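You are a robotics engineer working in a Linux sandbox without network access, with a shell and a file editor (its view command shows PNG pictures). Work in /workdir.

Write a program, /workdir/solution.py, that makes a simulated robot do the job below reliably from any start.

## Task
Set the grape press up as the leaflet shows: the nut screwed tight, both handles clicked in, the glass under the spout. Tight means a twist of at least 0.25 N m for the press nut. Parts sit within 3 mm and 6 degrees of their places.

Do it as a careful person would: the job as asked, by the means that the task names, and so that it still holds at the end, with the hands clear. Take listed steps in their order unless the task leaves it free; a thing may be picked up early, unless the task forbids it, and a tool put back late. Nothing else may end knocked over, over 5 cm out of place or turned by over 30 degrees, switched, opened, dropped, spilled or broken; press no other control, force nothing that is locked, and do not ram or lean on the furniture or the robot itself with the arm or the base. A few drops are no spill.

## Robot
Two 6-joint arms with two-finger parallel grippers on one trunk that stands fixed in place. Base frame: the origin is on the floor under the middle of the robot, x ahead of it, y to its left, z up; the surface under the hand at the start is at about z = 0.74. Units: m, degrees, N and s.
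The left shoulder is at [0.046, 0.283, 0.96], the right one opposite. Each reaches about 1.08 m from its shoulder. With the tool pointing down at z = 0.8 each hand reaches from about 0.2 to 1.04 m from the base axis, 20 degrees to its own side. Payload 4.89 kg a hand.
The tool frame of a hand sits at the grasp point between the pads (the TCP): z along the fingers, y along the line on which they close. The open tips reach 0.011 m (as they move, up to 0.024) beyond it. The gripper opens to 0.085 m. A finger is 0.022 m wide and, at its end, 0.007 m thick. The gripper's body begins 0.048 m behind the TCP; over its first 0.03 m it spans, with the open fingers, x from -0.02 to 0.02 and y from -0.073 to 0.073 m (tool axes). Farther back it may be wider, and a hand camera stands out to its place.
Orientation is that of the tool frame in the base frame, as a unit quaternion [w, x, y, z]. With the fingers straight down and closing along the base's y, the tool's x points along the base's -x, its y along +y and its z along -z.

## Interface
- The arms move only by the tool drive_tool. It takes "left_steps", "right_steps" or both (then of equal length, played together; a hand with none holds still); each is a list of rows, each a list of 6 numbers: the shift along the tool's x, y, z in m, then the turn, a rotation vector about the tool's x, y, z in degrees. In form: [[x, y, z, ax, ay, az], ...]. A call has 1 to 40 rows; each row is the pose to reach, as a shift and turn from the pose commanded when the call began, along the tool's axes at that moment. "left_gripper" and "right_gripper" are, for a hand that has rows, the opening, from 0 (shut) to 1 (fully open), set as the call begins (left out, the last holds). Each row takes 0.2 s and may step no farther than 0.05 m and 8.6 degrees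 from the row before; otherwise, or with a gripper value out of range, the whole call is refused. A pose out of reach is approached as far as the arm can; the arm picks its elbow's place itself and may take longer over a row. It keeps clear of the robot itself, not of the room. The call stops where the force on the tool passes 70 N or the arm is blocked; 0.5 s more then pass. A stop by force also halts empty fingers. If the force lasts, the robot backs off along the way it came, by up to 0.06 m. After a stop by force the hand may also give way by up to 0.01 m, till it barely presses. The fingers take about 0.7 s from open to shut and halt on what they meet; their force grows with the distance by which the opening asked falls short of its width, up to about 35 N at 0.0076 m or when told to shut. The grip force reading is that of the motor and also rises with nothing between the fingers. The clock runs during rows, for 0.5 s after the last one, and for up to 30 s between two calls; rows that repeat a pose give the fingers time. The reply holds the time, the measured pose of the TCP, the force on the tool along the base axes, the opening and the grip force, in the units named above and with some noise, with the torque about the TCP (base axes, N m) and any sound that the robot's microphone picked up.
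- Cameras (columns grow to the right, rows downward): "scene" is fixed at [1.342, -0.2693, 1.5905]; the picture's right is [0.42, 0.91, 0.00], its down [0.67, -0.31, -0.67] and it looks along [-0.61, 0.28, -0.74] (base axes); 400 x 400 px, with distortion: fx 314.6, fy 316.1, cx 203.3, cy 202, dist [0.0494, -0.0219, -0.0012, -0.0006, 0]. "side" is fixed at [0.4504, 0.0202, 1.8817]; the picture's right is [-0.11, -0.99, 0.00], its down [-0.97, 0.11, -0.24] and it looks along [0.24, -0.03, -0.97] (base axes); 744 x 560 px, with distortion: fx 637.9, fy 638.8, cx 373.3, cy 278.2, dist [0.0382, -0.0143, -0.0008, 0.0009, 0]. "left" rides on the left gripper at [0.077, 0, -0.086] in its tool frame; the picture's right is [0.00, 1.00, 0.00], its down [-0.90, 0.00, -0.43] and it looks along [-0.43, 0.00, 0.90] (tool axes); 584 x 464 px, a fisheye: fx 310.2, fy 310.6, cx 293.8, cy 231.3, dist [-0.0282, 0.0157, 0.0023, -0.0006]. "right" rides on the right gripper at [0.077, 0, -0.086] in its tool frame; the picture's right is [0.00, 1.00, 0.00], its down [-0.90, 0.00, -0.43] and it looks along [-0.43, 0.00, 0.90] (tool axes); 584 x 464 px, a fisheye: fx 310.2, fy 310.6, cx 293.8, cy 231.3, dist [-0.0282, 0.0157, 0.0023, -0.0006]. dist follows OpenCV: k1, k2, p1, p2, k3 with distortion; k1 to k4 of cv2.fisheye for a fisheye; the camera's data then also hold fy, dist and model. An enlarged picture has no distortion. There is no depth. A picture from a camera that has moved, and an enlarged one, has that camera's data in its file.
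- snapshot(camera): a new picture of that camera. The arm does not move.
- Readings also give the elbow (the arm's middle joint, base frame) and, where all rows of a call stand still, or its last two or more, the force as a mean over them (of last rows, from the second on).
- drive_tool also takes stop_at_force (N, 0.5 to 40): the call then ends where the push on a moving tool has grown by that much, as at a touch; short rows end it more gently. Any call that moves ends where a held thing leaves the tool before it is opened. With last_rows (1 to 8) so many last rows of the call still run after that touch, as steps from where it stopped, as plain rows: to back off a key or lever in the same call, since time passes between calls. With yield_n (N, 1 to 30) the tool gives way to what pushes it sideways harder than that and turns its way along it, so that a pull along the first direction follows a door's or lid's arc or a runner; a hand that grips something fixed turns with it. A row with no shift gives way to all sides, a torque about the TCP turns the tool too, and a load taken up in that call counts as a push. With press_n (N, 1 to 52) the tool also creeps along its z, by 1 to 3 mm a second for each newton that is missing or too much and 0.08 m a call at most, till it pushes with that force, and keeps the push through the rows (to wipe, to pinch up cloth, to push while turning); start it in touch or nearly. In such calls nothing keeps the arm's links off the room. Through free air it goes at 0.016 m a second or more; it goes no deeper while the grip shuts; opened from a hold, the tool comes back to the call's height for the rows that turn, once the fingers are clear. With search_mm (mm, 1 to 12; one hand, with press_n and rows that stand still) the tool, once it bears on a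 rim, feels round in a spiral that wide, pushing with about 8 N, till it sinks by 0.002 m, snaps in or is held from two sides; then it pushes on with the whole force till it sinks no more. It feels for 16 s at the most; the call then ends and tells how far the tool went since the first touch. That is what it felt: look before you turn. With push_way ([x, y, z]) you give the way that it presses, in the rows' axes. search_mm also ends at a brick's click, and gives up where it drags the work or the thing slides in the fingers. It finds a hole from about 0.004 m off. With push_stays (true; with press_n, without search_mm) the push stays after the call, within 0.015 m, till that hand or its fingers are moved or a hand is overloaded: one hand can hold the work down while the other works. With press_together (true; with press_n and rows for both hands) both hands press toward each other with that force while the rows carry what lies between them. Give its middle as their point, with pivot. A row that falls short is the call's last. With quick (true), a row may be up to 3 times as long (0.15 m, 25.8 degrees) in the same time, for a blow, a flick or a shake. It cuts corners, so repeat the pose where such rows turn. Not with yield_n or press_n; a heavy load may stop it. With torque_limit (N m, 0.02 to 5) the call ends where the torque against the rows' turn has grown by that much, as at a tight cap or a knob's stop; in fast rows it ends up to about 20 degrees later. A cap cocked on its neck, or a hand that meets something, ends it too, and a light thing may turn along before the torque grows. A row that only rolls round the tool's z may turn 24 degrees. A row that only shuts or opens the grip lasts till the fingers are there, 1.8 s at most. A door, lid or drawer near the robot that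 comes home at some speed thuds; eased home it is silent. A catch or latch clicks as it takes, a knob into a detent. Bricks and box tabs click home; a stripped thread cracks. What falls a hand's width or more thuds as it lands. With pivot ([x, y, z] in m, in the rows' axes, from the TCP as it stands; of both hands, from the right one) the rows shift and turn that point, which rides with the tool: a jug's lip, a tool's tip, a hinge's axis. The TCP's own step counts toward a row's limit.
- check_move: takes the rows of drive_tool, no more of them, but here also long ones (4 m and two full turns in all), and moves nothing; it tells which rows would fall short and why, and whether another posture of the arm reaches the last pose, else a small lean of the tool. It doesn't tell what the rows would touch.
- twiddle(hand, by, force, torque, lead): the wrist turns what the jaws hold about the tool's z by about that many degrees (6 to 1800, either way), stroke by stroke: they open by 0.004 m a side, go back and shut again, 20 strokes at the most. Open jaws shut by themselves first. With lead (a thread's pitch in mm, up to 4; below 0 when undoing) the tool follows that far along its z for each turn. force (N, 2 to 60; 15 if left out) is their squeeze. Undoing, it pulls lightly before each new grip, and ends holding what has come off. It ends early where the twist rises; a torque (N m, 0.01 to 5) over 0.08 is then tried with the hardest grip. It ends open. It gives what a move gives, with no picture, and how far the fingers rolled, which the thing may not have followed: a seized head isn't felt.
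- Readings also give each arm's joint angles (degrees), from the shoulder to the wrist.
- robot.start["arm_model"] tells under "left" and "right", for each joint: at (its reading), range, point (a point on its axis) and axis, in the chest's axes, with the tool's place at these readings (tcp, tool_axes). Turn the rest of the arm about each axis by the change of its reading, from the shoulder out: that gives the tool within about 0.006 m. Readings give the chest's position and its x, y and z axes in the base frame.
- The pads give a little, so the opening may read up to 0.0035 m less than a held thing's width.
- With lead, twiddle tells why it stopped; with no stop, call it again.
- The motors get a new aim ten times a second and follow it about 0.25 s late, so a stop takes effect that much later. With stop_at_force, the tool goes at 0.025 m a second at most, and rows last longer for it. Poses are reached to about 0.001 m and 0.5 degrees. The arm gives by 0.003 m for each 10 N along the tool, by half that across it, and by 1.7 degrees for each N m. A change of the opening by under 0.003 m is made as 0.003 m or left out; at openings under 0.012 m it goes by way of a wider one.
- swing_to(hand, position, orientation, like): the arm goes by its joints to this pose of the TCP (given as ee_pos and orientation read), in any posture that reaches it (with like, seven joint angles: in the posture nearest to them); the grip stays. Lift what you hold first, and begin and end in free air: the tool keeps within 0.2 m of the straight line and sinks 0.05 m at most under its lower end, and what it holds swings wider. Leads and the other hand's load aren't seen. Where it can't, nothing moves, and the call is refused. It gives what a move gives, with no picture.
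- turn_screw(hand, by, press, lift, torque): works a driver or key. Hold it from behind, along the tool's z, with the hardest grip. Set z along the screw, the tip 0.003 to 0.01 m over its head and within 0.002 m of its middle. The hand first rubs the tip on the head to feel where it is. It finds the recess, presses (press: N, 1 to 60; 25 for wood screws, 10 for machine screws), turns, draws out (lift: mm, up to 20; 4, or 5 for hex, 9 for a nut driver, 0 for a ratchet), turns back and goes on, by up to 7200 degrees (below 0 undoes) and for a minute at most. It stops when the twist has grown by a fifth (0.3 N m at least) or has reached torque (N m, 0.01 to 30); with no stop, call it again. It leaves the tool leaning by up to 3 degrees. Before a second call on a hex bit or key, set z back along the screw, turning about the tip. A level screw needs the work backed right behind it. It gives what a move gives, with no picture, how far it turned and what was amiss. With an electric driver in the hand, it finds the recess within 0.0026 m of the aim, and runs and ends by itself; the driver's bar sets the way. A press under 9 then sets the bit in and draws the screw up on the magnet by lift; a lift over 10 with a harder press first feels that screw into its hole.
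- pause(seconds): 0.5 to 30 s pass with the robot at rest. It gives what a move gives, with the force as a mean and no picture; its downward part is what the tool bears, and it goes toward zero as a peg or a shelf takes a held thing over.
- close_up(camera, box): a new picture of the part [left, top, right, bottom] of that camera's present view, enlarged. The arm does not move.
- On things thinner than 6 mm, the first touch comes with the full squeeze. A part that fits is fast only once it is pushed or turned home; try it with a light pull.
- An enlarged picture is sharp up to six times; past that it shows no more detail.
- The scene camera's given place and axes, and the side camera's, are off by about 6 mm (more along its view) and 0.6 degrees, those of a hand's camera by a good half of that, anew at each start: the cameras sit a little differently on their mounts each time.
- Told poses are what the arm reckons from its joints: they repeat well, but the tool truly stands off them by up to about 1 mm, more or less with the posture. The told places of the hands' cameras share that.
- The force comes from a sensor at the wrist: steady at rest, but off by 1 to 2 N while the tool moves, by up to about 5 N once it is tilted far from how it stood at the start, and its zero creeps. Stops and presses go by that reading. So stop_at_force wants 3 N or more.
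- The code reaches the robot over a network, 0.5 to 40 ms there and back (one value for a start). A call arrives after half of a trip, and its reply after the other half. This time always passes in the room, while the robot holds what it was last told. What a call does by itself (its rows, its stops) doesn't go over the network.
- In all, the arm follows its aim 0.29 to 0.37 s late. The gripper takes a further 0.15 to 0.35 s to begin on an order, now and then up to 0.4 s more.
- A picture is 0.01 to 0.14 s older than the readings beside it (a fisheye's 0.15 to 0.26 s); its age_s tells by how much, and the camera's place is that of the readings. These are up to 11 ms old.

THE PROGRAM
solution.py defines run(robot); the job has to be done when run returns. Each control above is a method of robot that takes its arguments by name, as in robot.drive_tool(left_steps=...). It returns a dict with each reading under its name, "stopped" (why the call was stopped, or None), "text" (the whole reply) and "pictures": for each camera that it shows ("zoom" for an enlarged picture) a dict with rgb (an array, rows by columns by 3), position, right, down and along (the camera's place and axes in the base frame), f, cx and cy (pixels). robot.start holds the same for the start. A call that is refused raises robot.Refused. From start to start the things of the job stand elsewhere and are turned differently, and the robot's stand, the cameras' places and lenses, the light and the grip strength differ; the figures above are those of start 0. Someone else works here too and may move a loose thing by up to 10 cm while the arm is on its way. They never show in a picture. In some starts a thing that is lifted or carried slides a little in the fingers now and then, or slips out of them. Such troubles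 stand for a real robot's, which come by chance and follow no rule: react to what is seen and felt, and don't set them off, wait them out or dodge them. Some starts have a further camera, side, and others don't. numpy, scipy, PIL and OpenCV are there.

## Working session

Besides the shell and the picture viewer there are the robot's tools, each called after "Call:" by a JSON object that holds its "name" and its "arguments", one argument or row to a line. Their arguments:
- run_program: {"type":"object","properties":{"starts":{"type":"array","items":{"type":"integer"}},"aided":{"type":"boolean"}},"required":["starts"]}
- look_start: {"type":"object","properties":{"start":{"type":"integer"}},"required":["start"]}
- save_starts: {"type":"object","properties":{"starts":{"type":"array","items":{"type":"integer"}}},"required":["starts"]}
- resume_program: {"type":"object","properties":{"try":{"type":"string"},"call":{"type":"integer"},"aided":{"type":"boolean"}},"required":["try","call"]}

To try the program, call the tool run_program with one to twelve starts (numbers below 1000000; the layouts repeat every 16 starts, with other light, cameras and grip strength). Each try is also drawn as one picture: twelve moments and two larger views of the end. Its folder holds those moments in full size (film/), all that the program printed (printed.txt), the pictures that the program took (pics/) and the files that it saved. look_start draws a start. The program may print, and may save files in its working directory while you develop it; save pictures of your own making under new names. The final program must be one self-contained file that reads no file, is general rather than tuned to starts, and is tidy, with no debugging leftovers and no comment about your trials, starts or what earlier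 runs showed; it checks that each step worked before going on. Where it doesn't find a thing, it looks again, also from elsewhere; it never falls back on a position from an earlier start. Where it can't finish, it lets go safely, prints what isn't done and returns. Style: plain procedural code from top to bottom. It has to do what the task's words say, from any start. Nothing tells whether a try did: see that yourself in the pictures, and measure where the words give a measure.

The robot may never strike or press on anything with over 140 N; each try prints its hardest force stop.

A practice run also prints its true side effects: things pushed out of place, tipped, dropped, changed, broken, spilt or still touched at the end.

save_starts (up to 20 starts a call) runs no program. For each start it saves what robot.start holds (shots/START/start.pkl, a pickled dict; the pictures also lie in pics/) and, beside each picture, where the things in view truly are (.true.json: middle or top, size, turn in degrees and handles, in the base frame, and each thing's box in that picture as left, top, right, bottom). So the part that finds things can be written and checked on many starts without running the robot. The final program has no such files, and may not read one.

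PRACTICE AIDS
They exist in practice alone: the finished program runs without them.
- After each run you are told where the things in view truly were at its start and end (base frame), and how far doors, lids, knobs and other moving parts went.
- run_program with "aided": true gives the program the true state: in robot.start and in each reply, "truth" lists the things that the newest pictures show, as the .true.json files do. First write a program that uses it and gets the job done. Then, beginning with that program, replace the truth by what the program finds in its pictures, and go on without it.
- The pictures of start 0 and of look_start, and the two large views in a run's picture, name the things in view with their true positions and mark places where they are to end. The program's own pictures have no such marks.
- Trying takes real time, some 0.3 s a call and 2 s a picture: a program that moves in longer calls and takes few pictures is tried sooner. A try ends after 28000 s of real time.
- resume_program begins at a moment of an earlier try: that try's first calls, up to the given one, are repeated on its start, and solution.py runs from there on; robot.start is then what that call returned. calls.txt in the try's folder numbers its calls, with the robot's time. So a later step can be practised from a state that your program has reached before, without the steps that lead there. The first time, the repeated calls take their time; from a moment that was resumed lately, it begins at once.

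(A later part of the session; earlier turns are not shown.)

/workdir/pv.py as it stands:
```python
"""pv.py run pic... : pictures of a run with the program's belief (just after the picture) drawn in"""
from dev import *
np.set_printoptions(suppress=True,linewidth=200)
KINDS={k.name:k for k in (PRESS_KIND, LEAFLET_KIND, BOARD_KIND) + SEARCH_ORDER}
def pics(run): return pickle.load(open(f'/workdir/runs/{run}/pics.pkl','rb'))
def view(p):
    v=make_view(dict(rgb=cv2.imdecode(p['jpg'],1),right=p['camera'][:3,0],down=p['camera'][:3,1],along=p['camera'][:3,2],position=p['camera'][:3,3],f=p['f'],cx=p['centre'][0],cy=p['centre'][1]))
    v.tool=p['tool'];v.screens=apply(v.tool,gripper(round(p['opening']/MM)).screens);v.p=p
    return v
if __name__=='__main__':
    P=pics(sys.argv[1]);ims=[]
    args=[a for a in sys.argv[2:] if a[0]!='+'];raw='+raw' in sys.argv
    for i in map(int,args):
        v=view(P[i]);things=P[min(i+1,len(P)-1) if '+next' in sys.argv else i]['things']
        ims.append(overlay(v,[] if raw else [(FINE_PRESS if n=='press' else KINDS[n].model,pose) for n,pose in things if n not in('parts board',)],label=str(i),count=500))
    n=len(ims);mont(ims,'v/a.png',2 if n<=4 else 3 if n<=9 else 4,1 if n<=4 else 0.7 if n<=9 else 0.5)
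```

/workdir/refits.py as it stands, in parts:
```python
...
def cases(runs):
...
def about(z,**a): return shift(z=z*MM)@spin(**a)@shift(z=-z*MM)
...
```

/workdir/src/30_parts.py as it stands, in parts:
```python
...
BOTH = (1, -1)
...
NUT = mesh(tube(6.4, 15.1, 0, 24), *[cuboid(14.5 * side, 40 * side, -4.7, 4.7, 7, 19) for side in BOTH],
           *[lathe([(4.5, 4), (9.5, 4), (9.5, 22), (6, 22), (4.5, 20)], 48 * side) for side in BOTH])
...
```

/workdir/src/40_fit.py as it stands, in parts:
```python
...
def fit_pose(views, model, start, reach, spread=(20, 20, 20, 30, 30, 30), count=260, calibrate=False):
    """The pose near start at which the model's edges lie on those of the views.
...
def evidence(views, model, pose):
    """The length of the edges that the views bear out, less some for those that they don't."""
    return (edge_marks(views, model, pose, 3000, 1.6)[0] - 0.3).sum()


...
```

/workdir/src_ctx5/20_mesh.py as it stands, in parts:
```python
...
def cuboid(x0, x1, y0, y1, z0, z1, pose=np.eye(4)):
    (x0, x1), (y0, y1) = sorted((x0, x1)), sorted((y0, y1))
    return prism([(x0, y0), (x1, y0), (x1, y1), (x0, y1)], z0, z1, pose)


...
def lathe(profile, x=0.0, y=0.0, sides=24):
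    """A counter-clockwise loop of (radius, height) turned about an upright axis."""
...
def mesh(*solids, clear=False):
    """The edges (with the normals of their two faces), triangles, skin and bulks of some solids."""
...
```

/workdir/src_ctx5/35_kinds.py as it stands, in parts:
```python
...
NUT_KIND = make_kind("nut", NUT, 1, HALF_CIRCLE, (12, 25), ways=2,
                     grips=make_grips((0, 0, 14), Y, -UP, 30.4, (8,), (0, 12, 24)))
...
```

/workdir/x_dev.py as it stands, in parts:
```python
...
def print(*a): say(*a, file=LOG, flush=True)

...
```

View /workdir/v/a.png

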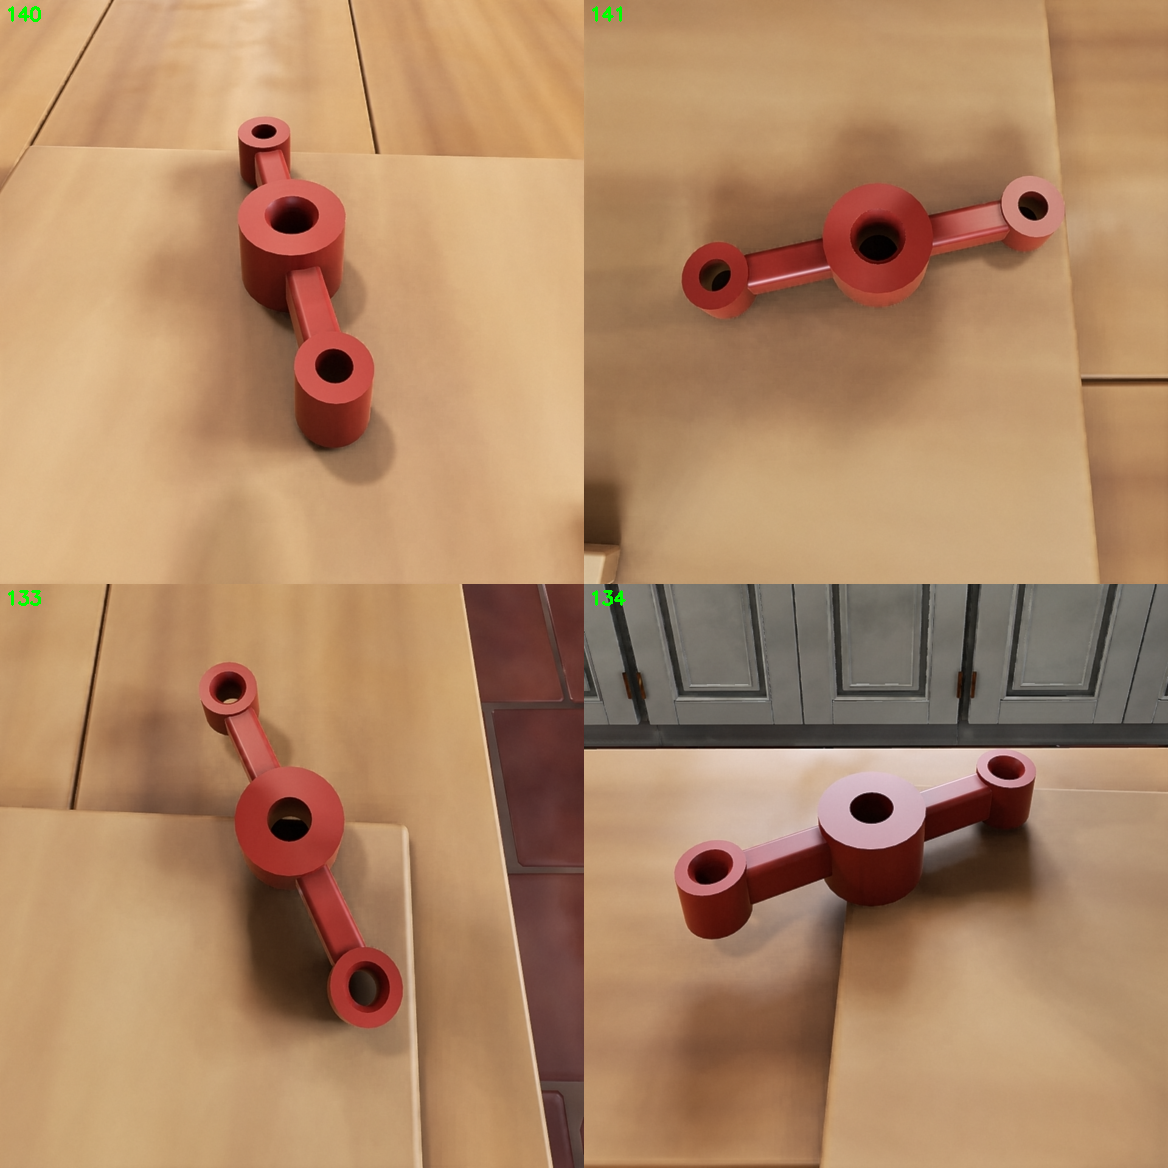

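```bash
cd /workdir && export OMP_NUM_THREADS=1 && cat > t2.py <<'E'
from refits import *
def nut(hc=7.8,sc=6,sh=4.5,hh=6.4,z0=4,z1=22,a0=7,a1=19,aw=4.7):
    return mesh(lathe([(hh,2.2),(hc,0),(15.1,0),(15.1,24),(hh,24)]), *[cuboid(14.5 * side, 40 * side, -aw, aw, a0, a1) for side in BOTH],
           *[lathe([(sh, z0), (9.5, z0), (9.5, z1), (sc, z1), (sh, z1-2.8)], 48 * side) for side in BOTH])
C=[]
for run,idx,k,pose,views,t in cases(['019_start18','019_start16','019_start21','019_start19']):
    if k is NUT_KIND and len(C)<12 and not (run=='019_start18' and idx[0]>175):
        V=views();p=pose@about(13,x=180) if t['tilt']>90 else pose
        C.append((V,fit_pose(V,NUT,p,0.004,(5,5,5,10,10,10)),t['tilt']))
print(len(C),[c[2] for c in C])
def ev(m): return np.mean([evidence(V,m,fit_pose(V,m,p,0.0003,(5,5,5,10,10,10))) for V,p,_ in C])
par=dict(hc=7.8,sc=6,sh=4.5,hh=6.4,z0=4,z1=22,a0=7,a1=19,aw=4.7);best=ev(nut(**par));print(ev(NUT),best)
for n in par:
    for d in (0.2,-0.2):
        while True:
            q={**par,n:round(par[n]+d,2)};e=ev(nut(**q))
            if e>best+1: par,best=q,e
            else: break
print(par,best);m=nut(**par)
for V,p,t in C: print(t,[round(evidence(V,m,fit_pose(V,m,p@tw,0.004,(5,5,5,10,10,10)))) for tw in (np.eye(4),about(13,x=180))])
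E
python t2.py
```

```text
12 [0, 180, 180, 180, 180, 180, 180, 0, 0, 0, 0, 0]
615.0651458578624 655.5862118478836
{'hc': 8.0, 'sc': 6, 'sh': 4.5, 'hh': 6.6, 'z0': 4, 'z1': 22, 'a0': 7, 'a1': 19, 'aw': 4.9} 667.5144055777262
0 [728, 519]
180 [735, 574]
180 [671, 519]
180 [694, 540]
180 [683, 521]
180 [652, 534]
180 [661, 506]
0 [616, 456]
0 [576, 450]
0 [705, 536]
0 [594, 419]
0 [693, 513]
```

```bash
cd /workdir && for r in runs/019*; do echo -n "${r:9}: "; awk '/^refit/{k=substr($2,1,4)} /^touch/{printf "%s %s%s%s%s ", k,$2,($2>2.5?"*":""),"",""} /^search/{printf "(S %s) ", $2}' $r/log.txt | cut -c1-330; echo; done; grep -h -A2 "^touch [3-9]\|^touch 1[0-9]" runs/019*/log.txt | grep -v pic | cut -c1-130 | head -40
```

```text
start16: grat 16.2* (S -1.9) half 1.3 half 0.2 notc 0.3 notc 1.4 notc 0.5 notc 1.0 thru 0.4 nut -0.1 hand 0.4 hand -0.0 glas 0.3 

start17: grat 3.6* (S 3.0) grat 6.8* (S 6.2) 

start18: grat 17.8* (S -0.3) half -0.6 half -0.6 notc -0.7 notc -0.6 notc 0.9 notc 0.1 thru 1.0 nut -4.2 

start19: grat 16.8* (S -1.6) half -0.6 half 0.9 notc 0.2 notc -0.3 notc 1.6 notc -0.8 thru 0.1 nut 0.7 hand 0.2 

start20: grat 17.0* (S -1.8) grat 17.4* (S -0.7) half 0.3 half 0.5 notc -1.7 notc -0.4 notc -0.0 notc 0.7 thru 0.1 nut 0.6 hand -0.3 hand 0.1 glas -0.6 

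start21: grat 0.1 half 0.5 half -0.7 notc -0.1 notc 3.8* (S -1.1) notc -0.3 notc -0.4 thru 0.6 nut 0.1 hand 0.4 hand 0.6 glas -1.1 

start22: grat 1.3 half -0.5 half 0.3 notc -0.8 notc 3.1* (S -2.0) notc 0.1 notc -0.4 notc 5.4* (S 4.7) notc 5.2* (S 3.7) notc 3.5* (S 0.1) 

start23: grat 0.3 half 0.5 half 0.8 notc 0.6 notc -0.5 notc 1.2 notc 3.1* (S -0.9) thru 0.3 nut 0.2 hand 0.5 

touch 16.2 [ 0.1 -0.3  0.7]
   [84 drive_tool: stopped in row 2 (right hand): it sank and bears again, or is held from two sides | ['the right tool went since
search -1.9
--
touch 3.6 [-0.2 -0.2  0.3]
   [84 drive_tool: stopped in row 2 (right hand): it sank and bears again, or is held from two sides | ['the right tool went since
search 3.0
--
touch 6.8 [-1.5 -1.2 -1.6]
   [101 drive_tool: stopped in row 2 (right hand): it sank and bears again, or is held from two sides | ['the right tool went sinc
search 6.2
--
touch 17.8 [-0.2 -1.1  1.5]
   [83 drive_tool: stopped in row 2 (right hand): it sank and bears again, or is held from two sides | ['the right tool went since
search -0.3
--
touch 16.8 [-0.6  0.7  0.6]
   [84 drive_tool: stopped in row 2 (right hand): it sank and bears again, or is held from two sides | ['the right tool went since
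search -1.6
--
touch 17.0 [-0.2  0.2  0.4]
   [86 drive_tool: stopped in row 2 (right hand): it sank and bears again, or is held from two sides | ['the right tool went since
search -1.8
--
touch 17.4 [-0.1  0.3  1.3]
   [125 drive_tool: stopped in row 2 (right hand): it sank and bears again, or is held from two sides | ['the right tool went sinc
search -0.7
--
touch 3.8 [0.2 0.3 0.8]
   [200 drive_tool: stopped in row 2 (right hand): it sank and bears again, or is held from two sides | ['the right tool went sinc
search -1.1
--
touch 3.1 [-0.5  0.3  0.8]
   [188 drive_tool:  | ['the right tool went since the first touch: [-0.0008, 0.003, -0.0049]']]
search -2.0
--
touch 5.4 [-0.3  1.4  0.3]
   [401 drive_tool:  | ['the left tool went since the first touch: [0.0029, 0.0001, -0.0005]']]
search 4.7
--
```

```bash
cd /workdir && for r in runs/019*; do echo "${r:9}: $(grep -m1 'found press' $r/log.txt | cut -c13-60)"; awk '/^plan/{n++} n==1' $r/log.txt | grep -E "^(plan|before|in hand|touch|press|SITS)|went since|TRUE" | sed 's/stopped in.*went//; s/.*TRUE held off (tool axes)/   T/' | cut -c1-125 | head -13; done 2>&1 | head -112
```

```text
start16: [703.3 -13.1 739.4] yaw 177.1 tilt 0.1 0.59
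plan 10 0.34 0.0 [[-1.0, 0.0, 0.0, 0.0], [0.0, 1.0, 0.0, 0.0], [0.0, 0.0, -1.0, 0.048]]
before taking [-0.0 -0.2 -1.1 -0.6 0.1 -0.2] 0.53
   T [0.6 0.3 0.5] tilt 0 (thought 0)
in hand [0.0 0.1 0.0 0.1 -0.2 0.1] 0.55 [-3.1 -0.0 1.8 0.1 -2.7 0.0] 0.73 1.7 SLID
   T [ 2.8  0.3 -1.3] tilt 0 (thought 3)
press [0.4 0.0 -0.3 -0.0 -0.0 0.1] [0.69]
   T [ 1.7  0.3 -2. ] tilt 3 (thought 0)
in hand [-0.0 -0.0 0.0 0.1 -0.1 0.0] 0.76 [-0.4 -0.2 0.7 0.3 0.1 0.2] 0.77 0.2
   T [ 1.7  0.3 -2. ] tilt 3 (thought 0)
press [0.2 -0.1 0.1 -0.0 -0.0 -0.0] [0.67]
touch 16.2 [ 0.1 -0.3  0.7]
   [84 drive_tool:  since the first touch: [0.0015, 0.0007, -0.018]']]
press [-0.4 0.1 0.3 0.0 -0.1 0.1] [0.67 0.56]
start17: [689.7 -60.8 740.1] yaw -178.4 tilt 0.0 0.63
plan 10 0.35 0.0 [[-1.0, 0.0, 0.0, 0.0], [0.0, 1.0, 0.0, 0.0], [0.0, 0.0, -1.0, 0.048]]
before taking [-0.6 -0.7 -0.8 -1.6 1.5 1.6] 0.59
   T [-0.8 -0.6  1.2] tilt 2 (thought 0)
in hand [0.1 0.1 0.0 -0.0 -0.2 0.2] 0.62 [-0.9 -0.1 2.0 -0.0 0.5 0.3] 0.76 0.3 [-1.1 -0.1 2.2 -0.0 0.6 0.3] 0.76 0.3 [-2.0 -0
   T [-1.  -0.7  1.2] tilt 2 (thought 0)
press [-0.2 -0.1 -0.0 0.0 -0.0 0.1] [0.71]
   T [-0.6 -0.4  1.4] tilt 2 (thought 0)
in hand [0.0 0.0 0.0 -0.0 0.0 0.1] 0.62 [-1.5 -0.2 1.8 -0.0 -0.8 0.2] 0.72 0.4 [-2.2 -0.3 3.1 0.1 -0.7 0.3] 0.75 0.4 [-5.0 -0
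   T [-0.6 -0.4  1.4] tilt 2 (thought 0)
press [0.3 -0.2 0.4 -0.0 0.0 0.1] [0.63]
touch 3.6 [-0.2 -0.2  0.3]
   [84 drive_tool:  since the first touch: [-0.0035, 0.0012, -0.0005]']]
   T [-1.8  0.2  3.4] tilt 3 (thought 0)
start18: [610.5  54.7 740.2] yaw -1.3 tilt 0.1 0.67
plan 3 0.13 0.0 [[-1.0, 0.0, 0.0, 0.0], [0.0, 1.0, 0.0, 0.0], [0.0, 0.0, -1.0, 0.048]]
before taking [0.0 0.5 -0.2 1.1 -0.3 2.0] 0.7
   T [0.7 0.6 1. ] tilt 1 (thought 0)
in hand [0.1 0.1 0.0 0.1 0.3 -0.2] 0.65 [-1.4 0.1 0.5 0.1 -1.3 -0.2] 0.77 1.0 SLID
   T [1.7 0.5 0.5] tilt 1 (thought 2)
press [0.2 0.0 0.2 -0.0 0.0 -0.2] [0.71]
   T [1.1 0.5 0.1] tilt 3 (thought 0)
in hand [-0.0 0.0 -0.0 -0.1 -0.0 -0.1] 0.74 [-0.1 0.1 0.2 -0.1 0.0 -0.2] 0.75 0.1
   T [1.1 0.5 0.1] tilt 3 (thought 0)
press [-0.4 0.3 -0.0 -0.0 0.0 0.1] [0.66]
touch 17.8 [-0.2 -1.1  1.5]
   [83 drive_tool:  since the first touch: [-0.002, -0.0001, -0.018]']]
press [0.2 -0.1 -0.0 0.0 -0.0 0.0] [0.73 0.62]
start19: [630.3 133.8 739.6] yaw -90.9 tilt 0.1 0.52
plan 10 0.29 0.0 [[1.0, -0.0, 0.0, 0.0], [-0.0, -1.0, 0.0, 0.0], [0.0, -0.0, -1.0, 0.048]]
before taking [-0.3 0.8 -0.2 1.8 0.7 1.0] 0.68
   T [-0.1  0.3  0.7] tilt 2 (thought 0)
in hand [0.1 0.0 0.1 0.2 0.3 0.0] 0.65 [-1.7 0.2 1.0 -0.1 -1.3 -0.2] 0.75 1.1 [-1.8 -0.1 1.2 0.5 -1.2 0.1] 0.75 1.0 [-3.2 0.0
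   T [-0.1  0.2  0.7] tilt 2 (thought 0)
press [0.3 0.5 -0.1 0.0 -0.0 -0.0] [0.68]
   T [ 0.3 -0.1  0.8] tilt 1 (thought 0)
in hand [0.0 -0.1 0.0 0.1 -0.0 -0.0] 0.52 [-1.9 0.2 1.2 -0.2 -1.5 -0.3] 0.75 1.1 SLID
   T [ 1.6 -0.1 -0.4] tilt 1 (thought 2)
press [-0.3 0.4 0.1 -0.0 0.0 0.0] [0.63]
touch 16.8 [-0.6  0.7  0.6]
   [84 drive_tool:  since the first touch: [-0.0006, 0.0022, -0.0183]']]
press [-0.1 -0.6 -0.0 -0.0 0.0 -0.0] [0.7  0.62]
start20: [780.4  38.2 739.4] yaw -90.0 tilt 0.0 0.59
plan 10 0.27 0.0 [[-1.0, 0.0, 0.0, 0.0], [0.0, 1.0, 0.0, 0.0], [0.0, 0.0, -1.0, 0.048]]
before taking [0.8 -1.0 0.4 -1.6 -1.1 0.8] 0.61
   T [ 1.  -0.1  0.1] tilt 2 (thought 0)
in hand [0.1 -0.0 0.1 0.1 0.4 0.5] 0.72 [-1.2 0.1 0.3 -0.1 -1.3 0.3] 0.74 1.0
   T [ 1.1 -0.1  0. ] tilt 2 (thought 1)
press [0.1 0.5 0.0 0.1 -0.0 -0.0] [0.74]
   T [ 0.3  0.3 -0.5] tilt 1 (thought 0)
in hand [0.0 -0.0 0.0 0.1 0.1 0.2] 0.53 [-1.5 0.0 0.4 -0.0 -1.7 0.0] 0.77 1.1 SLID
   T [ 1.2  0.3 -0.9] tilt 1 (thought 2)
press [-0.0 -0.2 -0.0 0.0 -0.0 0.1] [0.67]
touch 17.0 [-0.2  0.2  0.4]
   [86 drive_tool:  since the first touch: [0.0005, -0.0046, -0.0186]']]
press [0.1 0.1 -0.1 0.0 0.0 -0.1] [0.72 0.6 ]
start21: [765.8 -21.1 739.6] yaw -90.5 tilt 0.0 0.54
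plan 10 0.27 0.0 [[-1.0, 0.0, 0.0, 0.0], [0.0, 1.0, 0.0, 0.0], [0.0, 0.0, -1.0, 0.048]]
before taking [0.2 -0.6 0.4 -0.8 -0.2 0.5] 0.57
   T [ 0.4 -0.8 -0.3] tilt 1 (thought 0)
in hand [0.1 0.2 0.1 0.2 0.3 -0.2] 0.64 [-1.4 0.3 0.8 0.1 -2.3 -0.3] 0.73 0.9 [-1.6 0.3 1.0 0.1 -2.3 -0.3] 0.72 0.9 [-3.4 -0.
   T [ 0.4 -1.1 -0.4] tilt 1 (thought 0)
press [0.4 0.3 0.3 0.1 0.0 -0.0] [0.7]
   T [ 1.2 -0.8 -0.6] tilt 0 (thought 0)
in hand [-0.0 -0.0 -0.0 0.1 0.1 0.1] 0.57 [-1.4 0.1 0.5 -0.1 -2.6 -0.1] 0.74 1.0 [-1.5 0.1 0.6 -0.2 -2.6 -0.1] 0.73 1.0 [-1.5
   T [ 1.2 -0.8 -0.6] tilt 0 (thought 0)
press [0.2 -0.3 0.0 0.0 -0.0 -0.0] [0.67]
touch 0.1 [ 0.1 -0.1  0.9]
press [-0.4 0.6 -0.0 0.1 0.0 -0.0] [0.68 0.63]
SITS grate [-0.2 -0.  -1.4] 2.5
start22: [731.4 134.3 739.5] yaw -89.7 tilt 0.1 0.61
plan 10 0.28 0.0 [[-1.0, 0.0, 0.0, 0.0], [0.0, 1.0, 0.0, 0.0], [0.0, 0.0, -1.0, 0.048]]
before taking [-0.1 0.0 -0.2 0.0 0.2 0.1] 0.58
   T [-0.4 -0.   0.6] tilt 0 (thought 0)
in hand [-0.1 0.1 -0.1 0.0 0.3 0.1] 0.69 [-2.6 0.1 2.1 0.1 -2.4 0.2] 0.67 1.0 [-2.8 0.1 2.4 0.1 -2.3 0.3] 0.66 1.0 [-2.8 0.0 
   T [-0.1 -0.1  0.7] tilt 0 (thought 0)
press [0.5 0.2 0.0 0.1 -0.0 -0.0] [0.68]
   T [-0.1  0.2  1. ] tilt 0 (thought 0)
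in hand [-0.0 0.0 -0.0 -0.0 0.0 -0.2] 0.51 [-2.5 0.0 2.1 -0.1 -2.8 0.0] 0.69 1.0 [-2.7 0.1 2.4 -0.1 -2.7 0.0] 0.7 1.0 [-2.7 0
   T [-0.   0.2  1. ] tilt 0 (thought 0)
press [0.1 -0.1 0.1 -0.0 -0.0 -0.0] [0.59]
touch 1.3 [ 0.1 -0.2  1.3]
press [-0.4 0.3 0.0 0.0 -0.0 0.0] [0.66 0.63]
SITS grate [-0.4  0.  -0.4] 2.5
start23: [722.3 -34.9 740. ] yaw -176.9 tilt 0.0 0.64
plan 10 0.37 0.0 [[1.0, -0.0, 0.0, 0.0], [-0.0, -1.0, 0.0, 0.0], [0.0, -0.0, -1.0, 0.048]]
before taking [0.1 -0.0 -0.6 -0.9 0.0 0.5] 0.58
   T [-0.7  0.1  0.9] tilt 1 (thought 0)
in hand [-0.1 -0.0 -0.0 0.1 0.1 0.1] 0.66 [-2.3 0.0 1.5 0.2 -2.1 0.1] 0.77 0.9 [-2.6 0.0 2.1 0.2 -2.0 0.2] 0.76 0.9 [-2.6 0.0
   T [-0.6  0.1  1. ] tilt 1 (thought 0)
press [0.2 -0.0 -0.2 -0.0 -0.0 0.2] [0.73]
   T [ 0.2 -0.   0.7] tilt 1 (thought 0)
in hand [-0.1 -0.0 -0.0 0.1 -0.1 0.2] 0.56 [-2.3 0.2 1.9 -0.1 -2.1 0.0] 0.75 0.8 [-2.6 0.2 2.3 -0.1 -2.0 -0.1] 0.73 0.8 [-4.3
   T [ 0.3 -0.   0.7] tilt 1 (thought 0)
press [0.2 0.3 0.0 0.0 0.0 -0.0] [0.68]
touch 0.3 [-0.1 -0.2  0.7]
press [-0.0 -0.3 0.3 -0.0 -0.0 -0.1] [0.71 0.55]
SITS grate [ 0.4  0.3 -0.7] 3.3
```

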